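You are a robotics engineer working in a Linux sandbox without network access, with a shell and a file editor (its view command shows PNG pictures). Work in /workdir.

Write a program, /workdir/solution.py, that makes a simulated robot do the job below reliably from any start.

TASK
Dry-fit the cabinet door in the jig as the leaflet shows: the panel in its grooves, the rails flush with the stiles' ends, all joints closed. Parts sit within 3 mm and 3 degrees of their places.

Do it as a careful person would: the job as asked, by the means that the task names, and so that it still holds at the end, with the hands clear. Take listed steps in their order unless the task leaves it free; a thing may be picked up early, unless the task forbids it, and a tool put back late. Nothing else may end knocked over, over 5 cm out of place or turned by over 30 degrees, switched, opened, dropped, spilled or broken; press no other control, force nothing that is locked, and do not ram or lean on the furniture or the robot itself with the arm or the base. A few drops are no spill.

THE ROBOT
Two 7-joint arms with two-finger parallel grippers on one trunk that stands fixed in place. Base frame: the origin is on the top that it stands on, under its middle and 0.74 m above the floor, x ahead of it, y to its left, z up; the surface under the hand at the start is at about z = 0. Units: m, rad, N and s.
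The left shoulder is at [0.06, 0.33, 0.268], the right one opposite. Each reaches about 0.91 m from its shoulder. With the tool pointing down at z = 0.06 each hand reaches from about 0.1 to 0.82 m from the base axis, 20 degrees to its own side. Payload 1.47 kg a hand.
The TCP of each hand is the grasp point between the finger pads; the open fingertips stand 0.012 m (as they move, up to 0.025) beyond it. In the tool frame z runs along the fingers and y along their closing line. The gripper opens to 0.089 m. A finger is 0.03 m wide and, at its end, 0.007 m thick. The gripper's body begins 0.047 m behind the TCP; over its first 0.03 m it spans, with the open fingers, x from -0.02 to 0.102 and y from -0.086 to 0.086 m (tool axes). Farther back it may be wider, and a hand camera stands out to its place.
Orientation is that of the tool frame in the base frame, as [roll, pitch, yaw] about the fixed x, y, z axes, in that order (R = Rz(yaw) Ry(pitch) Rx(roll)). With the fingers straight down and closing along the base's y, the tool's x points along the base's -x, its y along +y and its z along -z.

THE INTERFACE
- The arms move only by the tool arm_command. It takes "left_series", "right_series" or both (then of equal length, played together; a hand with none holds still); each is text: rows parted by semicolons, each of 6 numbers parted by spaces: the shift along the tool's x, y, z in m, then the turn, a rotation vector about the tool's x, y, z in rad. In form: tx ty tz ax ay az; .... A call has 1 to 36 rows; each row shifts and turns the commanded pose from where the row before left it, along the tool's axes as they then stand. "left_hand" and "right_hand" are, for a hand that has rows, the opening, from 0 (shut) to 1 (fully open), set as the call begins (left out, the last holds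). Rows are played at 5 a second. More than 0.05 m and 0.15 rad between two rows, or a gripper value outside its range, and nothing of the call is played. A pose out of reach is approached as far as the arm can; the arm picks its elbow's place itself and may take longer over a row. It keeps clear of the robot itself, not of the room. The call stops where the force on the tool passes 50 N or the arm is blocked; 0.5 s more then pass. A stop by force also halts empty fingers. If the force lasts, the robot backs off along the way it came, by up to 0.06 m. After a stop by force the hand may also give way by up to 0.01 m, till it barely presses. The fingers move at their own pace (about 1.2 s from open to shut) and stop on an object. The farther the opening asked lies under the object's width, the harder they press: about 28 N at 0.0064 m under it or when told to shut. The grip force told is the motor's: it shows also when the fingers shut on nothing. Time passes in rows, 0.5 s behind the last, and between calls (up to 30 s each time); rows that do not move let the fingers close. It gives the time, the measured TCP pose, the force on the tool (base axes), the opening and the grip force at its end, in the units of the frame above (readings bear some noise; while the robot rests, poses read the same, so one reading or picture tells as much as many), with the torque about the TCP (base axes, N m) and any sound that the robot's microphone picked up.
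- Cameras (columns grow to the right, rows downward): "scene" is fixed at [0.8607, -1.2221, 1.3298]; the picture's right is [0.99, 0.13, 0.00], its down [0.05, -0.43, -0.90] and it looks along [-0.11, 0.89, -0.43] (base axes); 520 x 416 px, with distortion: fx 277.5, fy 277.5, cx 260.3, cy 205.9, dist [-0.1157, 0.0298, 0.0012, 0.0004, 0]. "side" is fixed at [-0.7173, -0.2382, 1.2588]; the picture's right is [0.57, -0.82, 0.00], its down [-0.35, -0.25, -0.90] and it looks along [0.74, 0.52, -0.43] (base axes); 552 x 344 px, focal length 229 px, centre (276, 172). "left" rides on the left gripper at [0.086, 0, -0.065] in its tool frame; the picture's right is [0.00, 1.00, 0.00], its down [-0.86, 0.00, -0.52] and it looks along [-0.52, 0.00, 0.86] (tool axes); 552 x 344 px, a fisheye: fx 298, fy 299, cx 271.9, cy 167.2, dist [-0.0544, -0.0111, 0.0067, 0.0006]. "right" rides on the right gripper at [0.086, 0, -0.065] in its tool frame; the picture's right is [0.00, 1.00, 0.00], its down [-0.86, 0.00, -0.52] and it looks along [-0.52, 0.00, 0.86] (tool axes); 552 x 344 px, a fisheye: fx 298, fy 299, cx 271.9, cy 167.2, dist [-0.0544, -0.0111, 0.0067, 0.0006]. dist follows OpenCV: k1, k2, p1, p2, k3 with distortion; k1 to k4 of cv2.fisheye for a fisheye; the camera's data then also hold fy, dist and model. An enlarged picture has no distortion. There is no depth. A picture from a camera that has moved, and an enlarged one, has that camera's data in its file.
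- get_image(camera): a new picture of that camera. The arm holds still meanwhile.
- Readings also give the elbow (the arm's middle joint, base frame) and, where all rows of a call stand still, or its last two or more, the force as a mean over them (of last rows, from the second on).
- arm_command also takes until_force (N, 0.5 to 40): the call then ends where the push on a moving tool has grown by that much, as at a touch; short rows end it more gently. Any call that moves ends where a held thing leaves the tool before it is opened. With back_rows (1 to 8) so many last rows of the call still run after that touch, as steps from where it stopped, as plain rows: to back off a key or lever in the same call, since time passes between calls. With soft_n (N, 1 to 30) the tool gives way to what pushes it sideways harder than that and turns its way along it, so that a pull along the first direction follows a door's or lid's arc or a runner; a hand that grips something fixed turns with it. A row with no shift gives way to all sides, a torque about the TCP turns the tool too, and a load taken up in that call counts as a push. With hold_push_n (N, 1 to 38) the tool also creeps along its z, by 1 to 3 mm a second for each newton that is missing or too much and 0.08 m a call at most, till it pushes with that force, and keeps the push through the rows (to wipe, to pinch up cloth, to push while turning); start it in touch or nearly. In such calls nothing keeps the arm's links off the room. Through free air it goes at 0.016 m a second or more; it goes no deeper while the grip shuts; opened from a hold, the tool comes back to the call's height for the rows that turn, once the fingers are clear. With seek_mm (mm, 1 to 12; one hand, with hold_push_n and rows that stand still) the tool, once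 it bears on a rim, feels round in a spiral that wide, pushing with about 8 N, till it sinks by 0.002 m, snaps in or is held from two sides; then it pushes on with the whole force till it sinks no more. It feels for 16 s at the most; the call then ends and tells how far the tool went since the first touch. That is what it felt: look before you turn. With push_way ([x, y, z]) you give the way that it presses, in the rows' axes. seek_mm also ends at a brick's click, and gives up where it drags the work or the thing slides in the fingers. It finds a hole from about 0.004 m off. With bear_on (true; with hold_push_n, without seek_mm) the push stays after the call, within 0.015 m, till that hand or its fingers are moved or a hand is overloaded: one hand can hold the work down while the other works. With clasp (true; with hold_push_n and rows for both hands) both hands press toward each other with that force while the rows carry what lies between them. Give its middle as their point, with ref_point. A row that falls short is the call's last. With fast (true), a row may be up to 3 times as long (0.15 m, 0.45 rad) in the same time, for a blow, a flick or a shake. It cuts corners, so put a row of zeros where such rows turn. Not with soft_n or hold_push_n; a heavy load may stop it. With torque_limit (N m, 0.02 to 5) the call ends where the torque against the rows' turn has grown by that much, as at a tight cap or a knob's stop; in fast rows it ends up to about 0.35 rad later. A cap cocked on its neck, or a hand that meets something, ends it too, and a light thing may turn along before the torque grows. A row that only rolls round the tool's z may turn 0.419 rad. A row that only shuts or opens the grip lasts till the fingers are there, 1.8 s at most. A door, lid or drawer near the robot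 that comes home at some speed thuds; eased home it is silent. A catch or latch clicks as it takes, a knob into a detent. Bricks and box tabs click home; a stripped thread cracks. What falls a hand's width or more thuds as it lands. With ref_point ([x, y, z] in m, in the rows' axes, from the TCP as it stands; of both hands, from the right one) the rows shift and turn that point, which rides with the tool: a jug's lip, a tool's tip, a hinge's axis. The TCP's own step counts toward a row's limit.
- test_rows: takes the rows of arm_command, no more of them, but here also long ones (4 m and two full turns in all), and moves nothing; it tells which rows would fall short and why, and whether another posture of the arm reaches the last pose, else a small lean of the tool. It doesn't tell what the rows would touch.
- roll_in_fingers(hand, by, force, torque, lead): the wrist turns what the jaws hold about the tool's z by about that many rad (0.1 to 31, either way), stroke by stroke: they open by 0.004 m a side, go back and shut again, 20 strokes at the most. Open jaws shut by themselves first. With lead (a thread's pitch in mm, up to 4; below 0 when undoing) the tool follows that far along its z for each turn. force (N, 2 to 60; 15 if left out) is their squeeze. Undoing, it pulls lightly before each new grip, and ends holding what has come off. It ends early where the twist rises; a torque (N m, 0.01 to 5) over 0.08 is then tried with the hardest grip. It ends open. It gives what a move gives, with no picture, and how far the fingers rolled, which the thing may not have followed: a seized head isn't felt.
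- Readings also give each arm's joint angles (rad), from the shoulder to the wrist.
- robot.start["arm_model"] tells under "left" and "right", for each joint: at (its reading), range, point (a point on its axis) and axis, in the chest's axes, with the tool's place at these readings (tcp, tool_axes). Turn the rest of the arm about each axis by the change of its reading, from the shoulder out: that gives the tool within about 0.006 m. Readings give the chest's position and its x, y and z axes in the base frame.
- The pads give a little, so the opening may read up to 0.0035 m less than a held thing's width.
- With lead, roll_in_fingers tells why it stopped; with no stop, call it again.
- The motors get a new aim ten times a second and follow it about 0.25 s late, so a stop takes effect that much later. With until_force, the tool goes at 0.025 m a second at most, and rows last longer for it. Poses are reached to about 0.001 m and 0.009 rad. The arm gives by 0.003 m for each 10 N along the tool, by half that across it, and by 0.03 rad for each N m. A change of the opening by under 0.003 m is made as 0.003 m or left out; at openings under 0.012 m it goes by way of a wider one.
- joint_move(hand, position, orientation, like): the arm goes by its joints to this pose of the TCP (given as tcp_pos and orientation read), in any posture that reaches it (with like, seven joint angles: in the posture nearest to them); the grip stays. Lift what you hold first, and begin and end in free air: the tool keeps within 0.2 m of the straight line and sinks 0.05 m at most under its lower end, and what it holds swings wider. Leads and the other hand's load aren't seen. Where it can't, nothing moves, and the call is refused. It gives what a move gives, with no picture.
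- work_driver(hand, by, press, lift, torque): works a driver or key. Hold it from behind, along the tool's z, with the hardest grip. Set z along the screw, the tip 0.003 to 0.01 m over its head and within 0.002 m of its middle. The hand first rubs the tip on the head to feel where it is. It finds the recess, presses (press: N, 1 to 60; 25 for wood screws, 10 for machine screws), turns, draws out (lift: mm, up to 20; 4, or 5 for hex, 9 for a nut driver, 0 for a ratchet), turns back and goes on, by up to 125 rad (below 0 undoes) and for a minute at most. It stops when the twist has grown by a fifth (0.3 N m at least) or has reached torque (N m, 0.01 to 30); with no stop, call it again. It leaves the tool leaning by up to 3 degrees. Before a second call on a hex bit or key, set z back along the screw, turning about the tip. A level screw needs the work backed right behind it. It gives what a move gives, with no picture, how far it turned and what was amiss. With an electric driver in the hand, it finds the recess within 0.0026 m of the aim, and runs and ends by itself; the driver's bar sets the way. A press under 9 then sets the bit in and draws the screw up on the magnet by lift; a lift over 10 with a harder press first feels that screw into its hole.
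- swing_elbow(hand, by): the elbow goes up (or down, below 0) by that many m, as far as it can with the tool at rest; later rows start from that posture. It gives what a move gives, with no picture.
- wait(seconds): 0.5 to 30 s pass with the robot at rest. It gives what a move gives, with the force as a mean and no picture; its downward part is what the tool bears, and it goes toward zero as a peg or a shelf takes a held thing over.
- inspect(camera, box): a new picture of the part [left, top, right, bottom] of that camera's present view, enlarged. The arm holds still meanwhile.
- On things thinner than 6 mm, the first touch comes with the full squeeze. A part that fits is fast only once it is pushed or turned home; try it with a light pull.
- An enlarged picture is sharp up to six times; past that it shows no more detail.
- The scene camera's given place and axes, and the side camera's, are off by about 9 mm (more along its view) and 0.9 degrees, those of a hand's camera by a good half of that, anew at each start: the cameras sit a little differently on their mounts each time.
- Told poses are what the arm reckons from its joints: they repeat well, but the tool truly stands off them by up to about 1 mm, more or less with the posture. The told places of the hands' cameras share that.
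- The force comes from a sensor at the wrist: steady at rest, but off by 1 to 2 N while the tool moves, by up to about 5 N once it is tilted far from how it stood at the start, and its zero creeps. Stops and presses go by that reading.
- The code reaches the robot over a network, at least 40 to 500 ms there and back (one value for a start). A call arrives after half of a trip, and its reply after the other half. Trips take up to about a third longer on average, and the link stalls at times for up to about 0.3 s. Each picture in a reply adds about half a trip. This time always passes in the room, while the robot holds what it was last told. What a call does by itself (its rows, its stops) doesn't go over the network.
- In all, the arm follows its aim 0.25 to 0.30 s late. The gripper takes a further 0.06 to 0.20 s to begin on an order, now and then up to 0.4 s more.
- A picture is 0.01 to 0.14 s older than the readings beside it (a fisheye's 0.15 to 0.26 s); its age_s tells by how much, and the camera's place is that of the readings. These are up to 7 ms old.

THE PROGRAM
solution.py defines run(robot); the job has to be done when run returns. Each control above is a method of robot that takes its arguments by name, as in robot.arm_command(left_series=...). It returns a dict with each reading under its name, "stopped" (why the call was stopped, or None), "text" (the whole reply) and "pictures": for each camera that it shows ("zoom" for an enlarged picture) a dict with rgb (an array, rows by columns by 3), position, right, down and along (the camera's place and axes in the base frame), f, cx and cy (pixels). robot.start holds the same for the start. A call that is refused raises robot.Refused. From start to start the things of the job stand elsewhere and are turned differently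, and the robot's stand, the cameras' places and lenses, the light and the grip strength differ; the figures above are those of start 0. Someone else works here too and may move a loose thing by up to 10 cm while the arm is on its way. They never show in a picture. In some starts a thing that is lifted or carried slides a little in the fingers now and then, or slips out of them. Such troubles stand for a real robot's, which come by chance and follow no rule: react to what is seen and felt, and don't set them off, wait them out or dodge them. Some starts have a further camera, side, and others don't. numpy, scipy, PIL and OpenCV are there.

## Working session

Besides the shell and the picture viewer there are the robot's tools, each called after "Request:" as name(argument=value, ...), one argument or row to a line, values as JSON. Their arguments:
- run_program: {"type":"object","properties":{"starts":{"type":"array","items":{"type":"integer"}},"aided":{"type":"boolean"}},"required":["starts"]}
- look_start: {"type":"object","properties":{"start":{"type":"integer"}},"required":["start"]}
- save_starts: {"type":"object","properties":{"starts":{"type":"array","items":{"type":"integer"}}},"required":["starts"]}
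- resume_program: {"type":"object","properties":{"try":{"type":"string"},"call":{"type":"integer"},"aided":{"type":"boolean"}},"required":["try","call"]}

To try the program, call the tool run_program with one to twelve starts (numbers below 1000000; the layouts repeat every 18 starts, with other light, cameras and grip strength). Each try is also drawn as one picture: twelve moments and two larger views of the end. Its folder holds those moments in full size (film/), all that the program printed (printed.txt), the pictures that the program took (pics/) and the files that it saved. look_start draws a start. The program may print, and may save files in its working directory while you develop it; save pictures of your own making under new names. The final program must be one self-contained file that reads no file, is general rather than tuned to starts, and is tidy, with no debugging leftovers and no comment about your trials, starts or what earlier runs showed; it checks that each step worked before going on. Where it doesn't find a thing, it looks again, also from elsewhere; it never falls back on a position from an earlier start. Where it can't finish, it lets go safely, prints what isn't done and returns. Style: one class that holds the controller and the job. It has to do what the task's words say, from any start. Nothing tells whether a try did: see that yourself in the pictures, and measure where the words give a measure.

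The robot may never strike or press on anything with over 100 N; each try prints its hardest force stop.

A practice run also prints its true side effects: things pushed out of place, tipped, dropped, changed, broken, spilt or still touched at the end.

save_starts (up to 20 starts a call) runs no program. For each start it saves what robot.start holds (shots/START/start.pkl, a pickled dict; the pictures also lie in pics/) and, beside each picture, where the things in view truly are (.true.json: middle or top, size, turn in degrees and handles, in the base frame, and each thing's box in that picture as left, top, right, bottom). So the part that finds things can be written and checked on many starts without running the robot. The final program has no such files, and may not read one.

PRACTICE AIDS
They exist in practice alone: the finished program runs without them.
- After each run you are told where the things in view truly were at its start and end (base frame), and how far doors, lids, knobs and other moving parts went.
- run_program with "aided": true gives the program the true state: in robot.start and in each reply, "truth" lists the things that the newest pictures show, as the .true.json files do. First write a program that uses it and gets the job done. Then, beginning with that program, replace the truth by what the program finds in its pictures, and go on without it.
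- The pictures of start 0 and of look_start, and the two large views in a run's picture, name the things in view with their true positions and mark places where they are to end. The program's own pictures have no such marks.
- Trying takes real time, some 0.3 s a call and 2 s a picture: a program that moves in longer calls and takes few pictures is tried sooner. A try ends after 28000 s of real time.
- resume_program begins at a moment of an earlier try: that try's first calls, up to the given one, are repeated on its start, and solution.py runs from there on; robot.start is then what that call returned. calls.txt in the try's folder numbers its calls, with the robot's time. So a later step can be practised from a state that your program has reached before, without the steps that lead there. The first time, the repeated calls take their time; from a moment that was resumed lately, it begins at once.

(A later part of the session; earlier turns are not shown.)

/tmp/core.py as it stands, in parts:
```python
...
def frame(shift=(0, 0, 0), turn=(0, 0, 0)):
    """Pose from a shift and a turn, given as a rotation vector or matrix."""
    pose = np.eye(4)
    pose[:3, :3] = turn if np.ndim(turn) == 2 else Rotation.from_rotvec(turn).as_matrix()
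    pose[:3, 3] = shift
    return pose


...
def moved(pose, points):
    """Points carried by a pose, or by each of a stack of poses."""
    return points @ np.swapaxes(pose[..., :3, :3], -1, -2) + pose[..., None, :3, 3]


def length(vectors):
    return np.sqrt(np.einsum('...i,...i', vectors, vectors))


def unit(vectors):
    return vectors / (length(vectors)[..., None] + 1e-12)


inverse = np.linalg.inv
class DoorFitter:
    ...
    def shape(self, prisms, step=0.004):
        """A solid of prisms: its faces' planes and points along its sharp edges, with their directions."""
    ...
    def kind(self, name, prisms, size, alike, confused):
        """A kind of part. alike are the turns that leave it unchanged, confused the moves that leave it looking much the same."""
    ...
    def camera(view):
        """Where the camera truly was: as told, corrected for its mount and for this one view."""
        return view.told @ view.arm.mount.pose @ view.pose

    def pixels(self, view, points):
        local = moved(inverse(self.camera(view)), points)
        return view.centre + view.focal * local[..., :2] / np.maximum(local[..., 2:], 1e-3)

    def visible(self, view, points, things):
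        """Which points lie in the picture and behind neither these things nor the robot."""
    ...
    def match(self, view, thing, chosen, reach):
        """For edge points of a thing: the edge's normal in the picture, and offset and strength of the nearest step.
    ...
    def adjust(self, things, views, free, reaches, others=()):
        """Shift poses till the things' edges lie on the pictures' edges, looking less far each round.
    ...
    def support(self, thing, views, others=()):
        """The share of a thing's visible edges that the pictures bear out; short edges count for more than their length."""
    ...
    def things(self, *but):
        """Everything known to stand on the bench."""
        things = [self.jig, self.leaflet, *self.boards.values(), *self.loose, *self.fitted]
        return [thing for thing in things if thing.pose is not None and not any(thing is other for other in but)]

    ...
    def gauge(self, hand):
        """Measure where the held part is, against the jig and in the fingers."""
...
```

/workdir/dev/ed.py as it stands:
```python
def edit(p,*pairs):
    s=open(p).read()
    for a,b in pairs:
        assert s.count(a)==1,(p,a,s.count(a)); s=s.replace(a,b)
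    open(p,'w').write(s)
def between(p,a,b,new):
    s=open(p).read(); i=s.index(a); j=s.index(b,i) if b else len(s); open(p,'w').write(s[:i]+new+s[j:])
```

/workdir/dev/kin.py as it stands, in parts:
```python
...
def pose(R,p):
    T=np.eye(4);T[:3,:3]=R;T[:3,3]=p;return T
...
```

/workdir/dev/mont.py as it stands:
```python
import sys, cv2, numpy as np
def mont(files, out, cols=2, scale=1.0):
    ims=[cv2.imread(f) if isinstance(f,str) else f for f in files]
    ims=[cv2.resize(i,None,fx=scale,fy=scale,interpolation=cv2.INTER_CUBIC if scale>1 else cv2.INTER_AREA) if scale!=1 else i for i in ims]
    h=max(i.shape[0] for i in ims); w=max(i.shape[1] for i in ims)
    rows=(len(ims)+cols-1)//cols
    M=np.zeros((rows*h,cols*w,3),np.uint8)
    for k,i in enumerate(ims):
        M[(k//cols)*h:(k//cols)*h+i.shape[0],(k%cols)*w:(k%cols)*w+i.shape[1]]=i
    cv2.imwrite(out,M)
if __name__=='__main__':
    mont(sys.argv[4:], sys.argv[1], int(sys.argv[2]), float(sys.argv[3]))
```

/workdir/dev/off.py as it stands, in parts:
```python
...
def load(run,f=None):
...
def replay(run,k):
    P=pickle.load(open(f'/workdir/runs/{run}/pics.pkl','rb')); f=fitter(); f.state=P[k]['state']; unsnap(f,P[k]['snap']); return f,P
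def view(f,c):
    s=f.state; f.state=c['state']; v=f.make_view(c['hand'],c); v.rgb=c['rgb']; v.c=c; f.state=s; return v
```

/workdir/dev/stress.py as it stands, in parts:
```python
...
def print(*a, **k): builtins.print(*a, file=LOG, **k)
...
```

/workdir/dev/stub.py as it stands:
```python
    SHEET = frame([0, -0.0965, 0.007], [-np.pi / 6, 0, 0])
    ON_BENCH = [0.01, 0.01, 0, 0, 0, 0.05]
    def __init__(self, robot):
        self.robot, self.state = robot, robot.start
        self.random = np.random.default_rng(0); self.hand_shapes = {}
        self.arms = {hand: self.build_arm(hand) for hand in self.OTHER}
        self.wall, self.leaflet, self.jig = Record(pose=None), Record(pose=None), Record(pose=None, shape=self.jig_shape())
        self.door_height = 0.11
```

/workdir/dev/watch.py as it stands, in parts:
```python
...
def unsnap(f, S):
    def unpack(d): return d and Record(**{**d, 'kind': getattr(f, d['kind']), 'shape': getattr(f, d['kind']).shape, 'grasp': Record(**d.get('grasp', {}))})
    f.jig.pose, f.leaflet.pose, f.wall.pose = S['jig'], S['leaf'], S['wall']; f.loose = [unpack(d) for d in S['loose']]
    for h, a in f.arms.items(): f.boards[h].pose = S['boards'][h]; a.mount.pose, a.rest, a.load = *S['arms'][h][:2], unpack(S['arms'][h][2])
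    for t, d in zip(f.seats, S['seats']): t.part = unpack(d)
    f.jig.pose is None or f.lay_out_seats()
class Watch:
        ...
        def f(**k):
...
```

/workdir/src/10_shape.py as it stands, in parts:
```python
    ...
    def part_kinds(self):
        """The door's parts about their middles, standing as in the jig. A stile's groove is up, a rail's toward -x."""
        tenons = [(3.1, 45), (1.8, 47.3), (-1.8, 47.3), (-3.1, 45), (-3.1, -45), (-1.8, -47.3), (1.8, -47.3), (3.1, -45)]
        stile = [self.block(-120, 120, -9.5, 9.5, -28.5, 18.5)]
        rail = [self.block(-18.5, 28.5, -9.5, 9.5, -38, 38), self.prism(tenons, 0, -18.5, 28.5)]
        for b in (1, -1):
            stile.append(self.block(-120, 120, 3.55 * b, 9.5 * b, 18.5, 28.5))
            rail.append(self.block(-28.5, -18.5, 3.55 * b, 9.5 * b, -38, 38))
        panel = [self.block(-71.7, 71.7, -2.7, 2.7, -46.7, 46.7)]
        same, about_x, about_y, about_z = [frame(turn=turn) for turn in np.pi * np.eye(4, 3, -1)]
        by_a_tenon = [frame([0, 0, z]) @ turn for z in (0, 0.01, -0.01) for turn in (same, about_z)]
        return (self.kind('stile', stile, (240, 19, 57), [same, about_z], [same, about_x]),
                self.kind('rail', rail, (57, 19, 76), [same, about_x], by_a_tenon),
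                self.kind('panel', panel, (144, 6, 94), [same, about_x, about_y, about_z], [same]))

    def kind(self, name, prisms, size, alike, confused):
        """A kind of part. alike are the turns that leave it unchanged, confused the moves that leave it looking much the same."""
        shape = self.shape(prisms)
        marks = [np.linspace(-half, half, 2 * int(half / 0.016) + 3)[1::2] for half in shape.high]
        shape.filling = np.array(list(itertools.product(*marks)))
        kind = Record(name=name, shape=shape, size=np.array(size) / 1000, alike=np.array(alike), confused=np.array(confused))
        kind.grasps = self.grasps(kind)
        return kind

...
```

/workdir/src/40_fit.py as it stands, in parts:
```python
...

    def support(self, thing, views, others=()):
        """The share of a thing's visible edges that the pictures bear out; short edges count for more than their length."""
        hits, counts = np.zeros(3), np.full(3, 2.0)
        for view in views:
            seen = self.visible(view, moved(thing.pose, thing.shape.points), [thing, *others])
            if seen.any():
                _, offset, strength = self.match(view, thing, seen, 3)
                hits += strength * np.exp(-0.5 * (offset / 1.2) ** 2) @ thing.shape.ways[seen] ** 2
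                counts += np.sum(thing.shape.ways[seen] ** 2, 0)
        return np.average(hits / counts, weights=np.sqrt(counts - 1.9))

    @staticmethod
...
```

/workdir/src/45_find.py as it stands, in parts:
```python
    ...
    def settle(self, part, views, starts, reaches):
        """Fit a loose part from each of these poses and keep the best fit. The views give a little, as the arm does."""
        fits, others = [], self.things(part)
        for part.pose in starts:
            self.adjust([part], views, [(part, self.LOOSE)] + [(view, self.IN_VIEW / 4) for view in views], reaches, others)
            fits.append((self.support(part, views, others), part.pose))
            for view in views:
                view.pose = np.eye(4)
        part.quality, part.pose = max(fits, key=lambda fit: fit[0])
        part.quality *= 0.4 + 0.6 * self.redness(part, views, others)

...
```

```bash
cd /workdir
grep -B2 "no longer where" runs/039_start20[57]/log.txt runs/039_start210/log.txt | cut -c9-120; cat > dev/t_groove.py <<'EOF'
from off import *
from multiprocessing import Pool
def ev(f,thing,views,others):
    H=np.zeros(2)
    for v in views:
        seen=f.visible(v,moved(thing.pose,thing.shape.points),[thing,*others])
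        if seen.any():
            _,o,s=f.match(v,thing,seen,3); H+=[(s*np.exp(-.5*(o/1.2)**2)).sum(),seen.sum()]
    return H
def one(run):
    out=[]; f,P=replay(run,0); k=0
    while k<len(P):
        if 'examine' not in P[k]['stack']: k+=1; continue
        j=k
        while j<len(P) and j<k+3 and 'examine' in P[j]['stack']: j+=1
        if j<len(P) and P[k]['truth']:
            unsnap(f,P[j]['snap']); after=[p.pose for p in f.loose]; unsnap(f,P[k]['snap'])
            ps=[p for p in f.loose if not any(np.allclose(p.pose,a) for a in after) and p.kind is not f.panel]
            if len(ps)==1:
                p=ps[0]; V=[view(f,c) for c in P[k:j]]; R=[]
                for s in p.pose@p.kind.confused:
                    p.pose=s; oth=f.things(p)
                    f.adjust([p],V,[(p,f.LOOSE)]+[(v,f.IN_VIEW/4) for v in V],(12,8,6,4,3,2,2),oth)
                    R.append((f.support(p,V,oth),*ev(f,p,V,oth)))
                    for v in V: v.pose=np.eye(4)
                out.append((run,k,p.kind.name,np.array(R)))
        k=j
    return out
runs=[os.path.basename(r) for r in sorted(glob.glob('/workdir/runs/03[1239]_start*'))]
with Pool(4) as pool: res=sum(pool.map(one,runs,1),[])
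pickle.dump(res,open('/tmp/groove.pkl','wb')); print(len(res))
EOF
nproc; timeout 570 dev/py dev/t_groove.py; cat > /tmp/g.py <<'EOF'
import pickle,numpy as np
res=[r for r in pickle.load(open('/tmp/groove.pkl','rb')) if r[3][:,0].max()>.5]
rows=[]
for run,k,n,R in res:
    m=lambda s: s[0::2].max()-s[1::2].max()
    rows.append((run,k,n,round(R[:,0].max(),2),round(m(R[:,0]),3),*[round(m(R[:,1]-c*R[:,2]),1) for c in (.3,.4,.5)]))
rows.sort(key=lambda r:abs(r[4]))
for r in rows[:22]: print(*r)
print(); rows.sort(key=lambda r:abs(r[6]))
for r in rows[:10]: print(*r)
print('disagree',[r for r in rows if r[4]*r[6]<0])
EOF
python3 /tmp/g.py | sed 's/np.float64//g'
```

```text
_start205/log.txt-   weight stile 1.6 False
_start205/log.txt-<30>   sight left 0.37 [16.4 3.6 42.2|23 597 30]
_start205/log.txt:278 Setback: the stile is no longer where it was.

_start207/log.txt-263 bottom stile l w19 o[45] t[-40   0 -10] lean6 c5 r w19 o[45] t[ 0  0 10] lean0 c2
_start207/log.txt-<28>   sight left 0.27 [0.1 -1.5 0.0|0 0 0]
_start207/log.txt:270 Setback: the stile is no longer where it was.

_start210/log.txt-   weight stile 1.2 False
_start210/log.txt-<30>   sight left 0.32 [-0.3 0.0 0.7|-0 9 -1]
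_start210/log.txt:246 Setback: the stile is no longer where it was.

_start210/log.txt-   weight stile 1.7 False
_start210/log.txt-<40>   sight left 0.37 [-34.5 -3.3 42.7|7 -526 24]
_start210/log.txt:320 Setback: the stile is no longer where it was.
2
209
033_start101 111 stile 0.8 0.003 47.0 38.0 29.0
039_start200 161 stile 0.77 -0.004 -12.7 -12.3 -11.9
039_start210 35 stile 0.87 0.009 -288.3 -234.3 -180.3
033_start102 34 stile 0.89 -0.012 300.5 246.5 192.5
031_start9 25 stile 0.67 -0.013 161.8 111.7 61.6
039_start207 25 stile 0.71 -0.013 203.1 149.0 94.9
039_start208 25 stile 0.85 0.013 279.8 225.8 171.8
033_start108 25 stile 0.86 0.014 296.4 242.0 187.6
033_start101 137 stile 0.77 0.017 44.0 34.7 25.4
032_start2 25 stile 0.62 0.019 -155.2 -100.9 -46.6
033_start101 128 stile 0.78 -0.022 -49.1 -41.2 -33.3
032_start17 25 stile 0.82 0.023 261.0 212.6 164.2
032_start2 45 stile 0.61 0.025 182.6 128.4 74.2
032_start7 25 stile 0.88 0.025 308.7 254.6 200.5
033_start106 25 stile 0.56 0.026 178.0 130.1 82.2
033_start104 25 stile 0.86 0.029 266.4 218.3 170.2
033_start110 27 stile 0.84 0.031 279.4 231.1 182.8
032_start14 21 stile 0.87 0.035 274.9 226.8 178.7
039_start210 45 stile 0.86 0.035 298.5 245.2 191.9
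039_start205 35 stile 0.87 -0.036 -329.4 -275.3 -221.2
033_start102 25 stile 0.89 0.037 356.0 295.8 235.6
031_start10 25 stile 0.87 0.038 312.4 258.6 204.8

039_start202 133 stile 0.64 0.045 0.4 0.5 0.6
033_start101 162 stile 0.77 -0.049 4.4 -0.5 -5.4
033_start101 119 stile 0.75 -0.067 -0.2 -7.5 -14.8
033_start101 154 stile 0.66 -0.057 -15.0 -11.9 -8.8
039_start200 161 stile 0.77 -0.004 -12.7 -12.3 -11.9
039_start203 25 stile 0.85 0.048 -25.1 -13.4 -1.7
032_start3 60 rail 0.81 0.128 23.3 30.4 37.5
033_start101 137 stile 0.77 0.017 44.0 34.7 25.4
039_start201 66 rail 0.81 0.143 29.3 37.2 45.1
033_start101 111 stile 0.8 0.003 47.0 38.0 29.0
disagree [('039_start203', 25, 'stile', (0.85), (0.048), (-25.1), (-13.4), (-1.7)), ('032_start2', 25, 'stile', (0.62), (0.019), (-155.2), (-100.9), (-46.6)), ('031_start9', 25, 'stile', (0.67), (-0.013), (161.8), (111.7), (61.6)), ('039_start207', 25, 'stile', (0.71), (-0.013), (203.1), (149.0), (94.9)), ('032_start2', 35, 'stile', (0.81), (-0.073), (246.4), (192.5), (138.6)), ('039_start210', 25, 'stile', (0.83), (-0.084), (273.8), (214.2), (154.6)), ('039_start210', 35, 'stile', (0.87), (0.009), (-288.3), (-234.3), (-180.3)), ('033_start102', 34, 'stile', (0.89), (-0.012), (300.5), (246.5), (192.5))]
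```

```bash
cd /workdir && python3 - <<'EOF'
s=open('/workdir/dev/t_groove.py').read()
s=s.replace("def one(run):",'''def dark(f,p,views,others):
    M=np.linspace([-.11,0,.0285],[.11,0,.0285],23) if p.kind is f.stile else np.linspace([-.0285,0,-.033],[-.0285,0,.033],23)
    D=[]
    for v in views:
        X=np.array([moved(p.pose,M+[0,y,0]) for y in (-.0065,0,.0065)])
        seen=np.all([f.visible(v,x,[p,*others]) for x in X],0)
        eye=moved(inverse(p.pose),f.camera(v)[None,:3,3])[0]; n=unit(M.mean(0)); facing=unit(eye-M.mean(0))@n
        if not seen.any(): D.append((0,0,facing)); continue
        t=cv2.remap(v.tone[...,0],f.pixels(v,X[:,seen]).astype(np.float32),None,cv2.INTER_LINEAR)
        D.append((seen.sum(),np.median(np.minimum(t[0],t[2])-t[1]),facing))
    return np.ravel(D+[(0,0,0)]*(3-len(D)))
def one(run):''').replace("*ev(f,p,V,oth))","*ev(f,p,V,oth),*dark(f,p,V,oth))").replace("Pool(4)","Pool(2)")
open('/workdir/dev/t_groove.py','w').write(s)
EOF
timeout 570 dev/py dev/t_groove.py; cat > /tmp/g.py <<'EOF'
import pickle,numpy as np
np.set_printoptions(precision=2,suppress=True,linewidth=200)
res=[r for r in pickle.load(open('/tmp/groove.pkl','rb')) if r[3][:,0].max()>.5 and not (r[0]=='033_start101' and r[1]>110)]
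rows=[];T=[];F=[]
for run,k,n,R in res:
    e=R[:,1]-.5*R[:,2]; a,b=2*e[0::2].argmax(),2*e[1::2].argmax()+1
    if e[a]<e[b]: a,b=b,a
    A,B=R[a,3:].reshape(3,3),R[b,3:].reshape(3,3)
    T+=list(A[A[:,0]>5]); F+=list(B[B[:,0]>5])
    rows.append((round(e[a]-e[b]),run,k,n,round(R[a,0]-R[b,0],2),A[A[:,0]>0].ravel(),B[B[:,0]>0].ravel(), 'other shift' if R[a%2::2,0].argmax()!=a//2 and R[a%2::2,0].max()-R[a,0]>.02 else ''))
rows.sort(key=lambda r:r[0])
for r in rows[:16]: print(*r)
print([r[:4] for r in rows if r[-1]])
for X in (np.array(T),np.array(F)):
    for lo,hi in ((-1,.15),(.15,.3),(.3,.6),(.6,1)):
        d=X[(X[:,2]>lo)&(X[:,2]<=hi),1]; print(lo,len(d),np.percentile(d,[0,3,10,50,90,97,100]) if len(d) else '')
EOF
python3 /tmp/g.py | sed 's/np.float64//g'
```

```text
209
1 039_start202 133 stile 0.04 [] [] 
2 039_start203 25 stile -0.05 [23.   -0.14  0.45 23.   -0.03  0.01] [23.    0.3   0.49] 
12 039_start200 161 stile 0.0 [23.   -0.23  0.38] [23.    0.05  0.25] 
38 032_start3 60 rail 0.13 [] [23.   -0.02  0.03  5.   -0.03  0.56 23.   -0.04  0.04] 
45 039_start201 66 rail 0.14 [] [23.   -0.03  0.01  6.   -0.04  0.55 23.   -0.03  0.07] 
47 032_start2 25 stile -0.02 [23.   -0.94  0.78 23.   -1.04  0.84 23.   -1.12  0.83] [] 
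49 032_start0 59 rail 0.11 [] [23.   -0.01  0.42] 
53 031_start15 62 rail 0.16 [] [21.   -0.04  0.53 23.    0.01  0.1 ] 
56 033_start109 110 rail 0.17 [] [10.    0.02  0.38 23.   -0.03  0.21 23.   -0.03  0.01] 
57 032_start4 51 rail 0.1 [18.    0.21  0.61] [22.   -0.03  0.32] 
58 031_start15 36 rail 0.08 [23.    0.54  0.4  23.    0.14  0.04] [23.   -0.17  0.04] 
58 033_start108 51 rail 0.18 [] [ 1.   -0.08 -0.02  2.   -0.06  0.57 23.   -0.01  0.11] 
61 033_start105 55 rail 0.12 [23.    0.4   0.46] [23.   -0.04  0.04 23.    0.02  0.46] 
62 031_start15 51 rail 0.12 [23.    0.4   0.46] [23.   -0.08  0.05 23.    0.02  0.47] 
62 031_start9 25 stile -0.01 [23.   -0.93  0.69 23.   -0.86  0.79 23.   -0.96  0.88] [] 
62 031_start9 65 rail 0.1 [23.    0.41  0.26  8.    0.45  0.57] [] 
[]
-1 30 [-0.13 -0.1  -0.07  0.08  0.85  0.91  0.97]
0.15 35 [-0.32  0.19  0.23  0.42  0.89  1.02  1.04]
0.3 73 [-0.23  0.05  0.31  0.57  0.8   0.89  0.9 ]
0.6 129 [-1.31 -1.12 -0.92  0.88  1.25  1.33  1.49]
-1 33 [-0.29 -0.18 -0.13 -0.04 -0.01  0.01  0.01]
0.15 28 [-0.09 -0.07 -0.05 -0.02  0.01  0.02  0.05]
0.3 86 [-0.2  -0.14 -0.1  -0.01  0.02  0.03  0.3 ]
0.6 111 [-0.99 -0.51 -0.04 -0.03 -0.02 -0.02  1.25]
```

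```bash
cd /workdir && cat > /tmp/e6.py <<'EOF'
from ed import edit
edit('src/10_shape.py',
('''        return (self.kind('stile', stile, (240, 19, 57), [same, about_z], [same, about_x]),
                self.kind('rail', rail, (57, 19, 76), [same, about_x], by_a_tenon),
                self.kind('panel', panel, (144, 6, 94), [same, about_x, about_y, about_z], [same]))

    def kind(self, name, prisms, size, alike, confused):
        """A kind of part. alike are the turns that leave it unchanged, confused the moves that leave it looking much the same."""
''','''        by_a_lip = [frame([0, y, 0]) @ turn for y in (0, 0.0065, -0.0065) for turn in (same, about_x)]
        return (self.kind('stile', stile, (240, 19, 57), [same, about_z], by_a_lip, [(x, 0, 28.5) for x in range(-110, 111, 10)]),
                self.kind('rail', rail, (57, 19, 76), [same, about_x], by_a_tenon, [(-28.5, 0, z) for z in range(-33, 34, 3)]),
                self.kind('panel', panel, (144, 6, 94), [same, about_x, about_y, about_z], [same], []))

    def kind(self, name, prisms, size, alike, confused, groove):
        """A kind of part, with points along its groove's mouth.

        alike are the turns that leave it unchanged, confused the moves that leave it looking much the same.
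        """
'''),
('''        shape.filling = np.array(list(itertools.product(*marks)))
''','''        shape.filling, shape.groove = np.array(list(itertools.product(*marks))), np.reshape(groove, (-1, 3)) / 1000
'''))
edit('src/40_fit.py',
('''    def support(self, thing, views, others=()):
        """The share of a thing's visible edges that the pictures bear out; short edges count for more than their length."""
        hits, counts = np.zeros(3), np.full(3, 2.0)
''','''    def tally(self, thing, views, others):
        """For each direction of a thing's edges: how many points the pictures bear out, and how many are visible."""
        hits, counts = np.zeros((2, 3))
'''),
('''        return np.average(hits / counts, weights=np.sqrt(counts - 1.9))
''','''        return hits, counts

    def support(self, thing, views, others=()):
        """The share of a thing's visible edges that the pictures bear out; short edges count for more than their length."""
        hits, counts = self.tally(thing, views, others)
        return np.average(hits / (counts + 2), weights=np.sqrt(counts + 0.1))

    def evidence(self, part, views, others):
        """What speaks for a part's pose, to be weighed against another: edges found or missed, and shade in its groove."""
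        hits, counts = self.tally(part, views, others)
        total, lines = np.sum(hits - 0.45 * counts), moved(part.pose, part.shape.groove + [[[0, y, 0]] for y in (0, 0.0065, -0.0065)])
        for view in views:
            seen = self.visible(view, lines.reshape(-1, 3), [part, *others]).reshape(3, -1).all(0)
            if seen.any():
                pixels = self.pixels(view, lines[:, seen]).astype(np.float32)
                groove, *lips = cv2.remap(view.tone[..., 0], pixels, None, cv2.INTER_LINEAR)
                total += 12 * np.sum(np.clip(np.minimum(*lips) - groove, -0.2, 0.3) - 0.06)
        return total
'''))
edit('src/45_find.py',
('''            fits.append((self.support(part, views, others), part.pose))
''','''            fits.append((self.evidence(part, views, others), self.support(part, views, others), part.pose))
'''),
('''        part.quality, part.pose = max(fits''','''        _, part.quality, part.pose = max(fits'''))
EOF
dev/py /tmp/e6.py; cat > dev/t_groove2.py <<'EOF'
from off import *
from multiprocessing import Pool
NAME={'stile':'grooved stile','rail':'tenoned rail','panel':'panel'}
def one(run):
    out=[]; f,P=replay(run,0); k=0
    while k<len(P) and (run,k)!=('033_start101',107):
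        if 'examine' not in P[k]['stack']: k+=1; continue
        j=k
        while j<len(P) and j<k+3 and 'examine' in P[j]['stack']: j+=1
        if j<len(P) and P[k]['truth']:
            unsnap(f,P[j]['snap']); after=[p.pose for p in f.loose]; unsnap(f,P[k]['snap'])
            ps=[p for p in f.loose if not any(np.allclose(p.pose,a) for a in after) and p.kind is not f.panel]
            if len(ps)==1:
                p=ps[0]; V=[view(f,c) for c in P[k:j]]; E=[]; ev=DoorFitter.evidence
                f.evidence=lambda *a: E.append(ev(f,*a)) or E[-1]
                f.settle(p,V,p.pose@p.kind.confused,(12,8,6,4,3,2,2))
                T=[t['centre'] for c in P[k:j] for t in c['truth'] if NAME[p.kind.name] in t['name']]
                out.append((run,k,p.kind.name,round(float(p.quality),2),round(abs(max(E[0::2])-max(E[1::2]))),round(1000*float(min([length(p.pose[:3,3]-t) for t in T],default=1)),1)))
        k=j
    return out
runs=[os.path.basename(r) for r in sorted(glob.glob('/workdir/runs/03[1239]_start*'))]
with Pool(2) as pool: res=sum(pool.map(one,runs,1),[])
print(len(res))
for i,s in ((3,1),(4,1),(5,-1)): print(sorted(res,key=lambda r:s*r[i])[:8])
EOF
timeout 575 dev/py dev/t_groove2.py
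```

```text
202
[('039_start202', 79, 'stile', 0.0, 0, 0.6), ('039_start202', 112, 'stile', 0.0, 0, 0.5), ('039_start202', 166, 'stile', 0.0, 0, 0.5), ('039_start203', 143, 'stile', 0.0, 0, 1.6), ('039_start204', 79, 'stile', 0.0, 0, 1.4), ('039_start204', 112, 'stile', 0.0, 0, 1.4), ('039_start204', 144, 'stile', 0.0, 0, 1.3), ('039_start207', 115, 'stile', 0.0, 0, 1.6)]
[('039_start202', 79, 'stile', 0.0, 0, 0.6), ('039_start202', 112, 'stile', 0.0, 0, 0.5), ('039_start202', 166, 'stile', 0.0, 0, 0.5), ('039_start203', 143, 'stile', 0.0, 0, 1.6), ('039_start204', 79, 'stile', 0.0, 0, 1.4), ('039_start204', 112, 'stile', 0.0, 0, 1.4), ('039_start204', 144, 'stile', 0.0, 0, 1.3), ('039_start207', 115, 'stile', 0.0, 0, 1.6)]
[('039_start204', 25, 'stile', 0.64, 109, 7.5), ('032_start2', 45, 'stile', 0.6, 209, 6.7), ('039_start207', 25, 'stile', 0.69, 73, 6.7), ('039_start200', 25, 'stile', 0.66, 265, 6.1), ('039_start210', 25, 'stile', 0.74, 245, 6.1), ('033_start107', 25, 'stile', 0.73, 258, 5.9), ('032_start2', 35, 'stile', 0.67, 226, 5.4), ('039_start202', 133, 'stile', 0.26, 1, 5.3)]
```

```bash
cd /workdir && ls && ls src dev backup && wc -l src/*
```

```text
__pycache__
backup
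dev
pics
runs
shots
solution.py
src
start0
view
backup:
solution_034.py
src_031
src_032
src_033
src_034
src_039

dev:
arm_nodes.npy
base0.py
build
bycall.py
coll.py
collect1.py
collect2.py
collect3.py
ctl.py
ctl2.py
ed.py
esc.py
exp.py
fake.py
final
fitarm.py
fitjig.py
kin.py
lay.py
main.py
meas.py
mkexp.py
mkresume.py
mont.py
off.py
pics.py
pk.py
py
resume.py
scenes
sil.py
stress.py
stub.py
t_carry.py
t_contacts.py
t_esc.py
t_esc2.py
t_esc3.py
t_fake.py
t_find.py
t_flip.py
t_groove.py
t_groove2.py
t_hull.py
t_plan.py
t_reach.py
t_wall.py
tr.py
tri.py
vis.py
watch.py

src:
00_head.py
10_shape.py
20_arm.py
30_look.py
40_fit.py
45_find.py
50_grasp.py
60_handle.py
70_job.py
80_run.py
    78 src/00_head.py
   129 src/10_shape.py
   403 src/20_arm.py
    49 src/30_look.py
   197 src/40_fit.py
   183 src/45_find.py
   107 src/50_grasp.py
   441 src/60_handle.py
   139 src/70_job.py
    83 src/80_run.py
  1809 total
```

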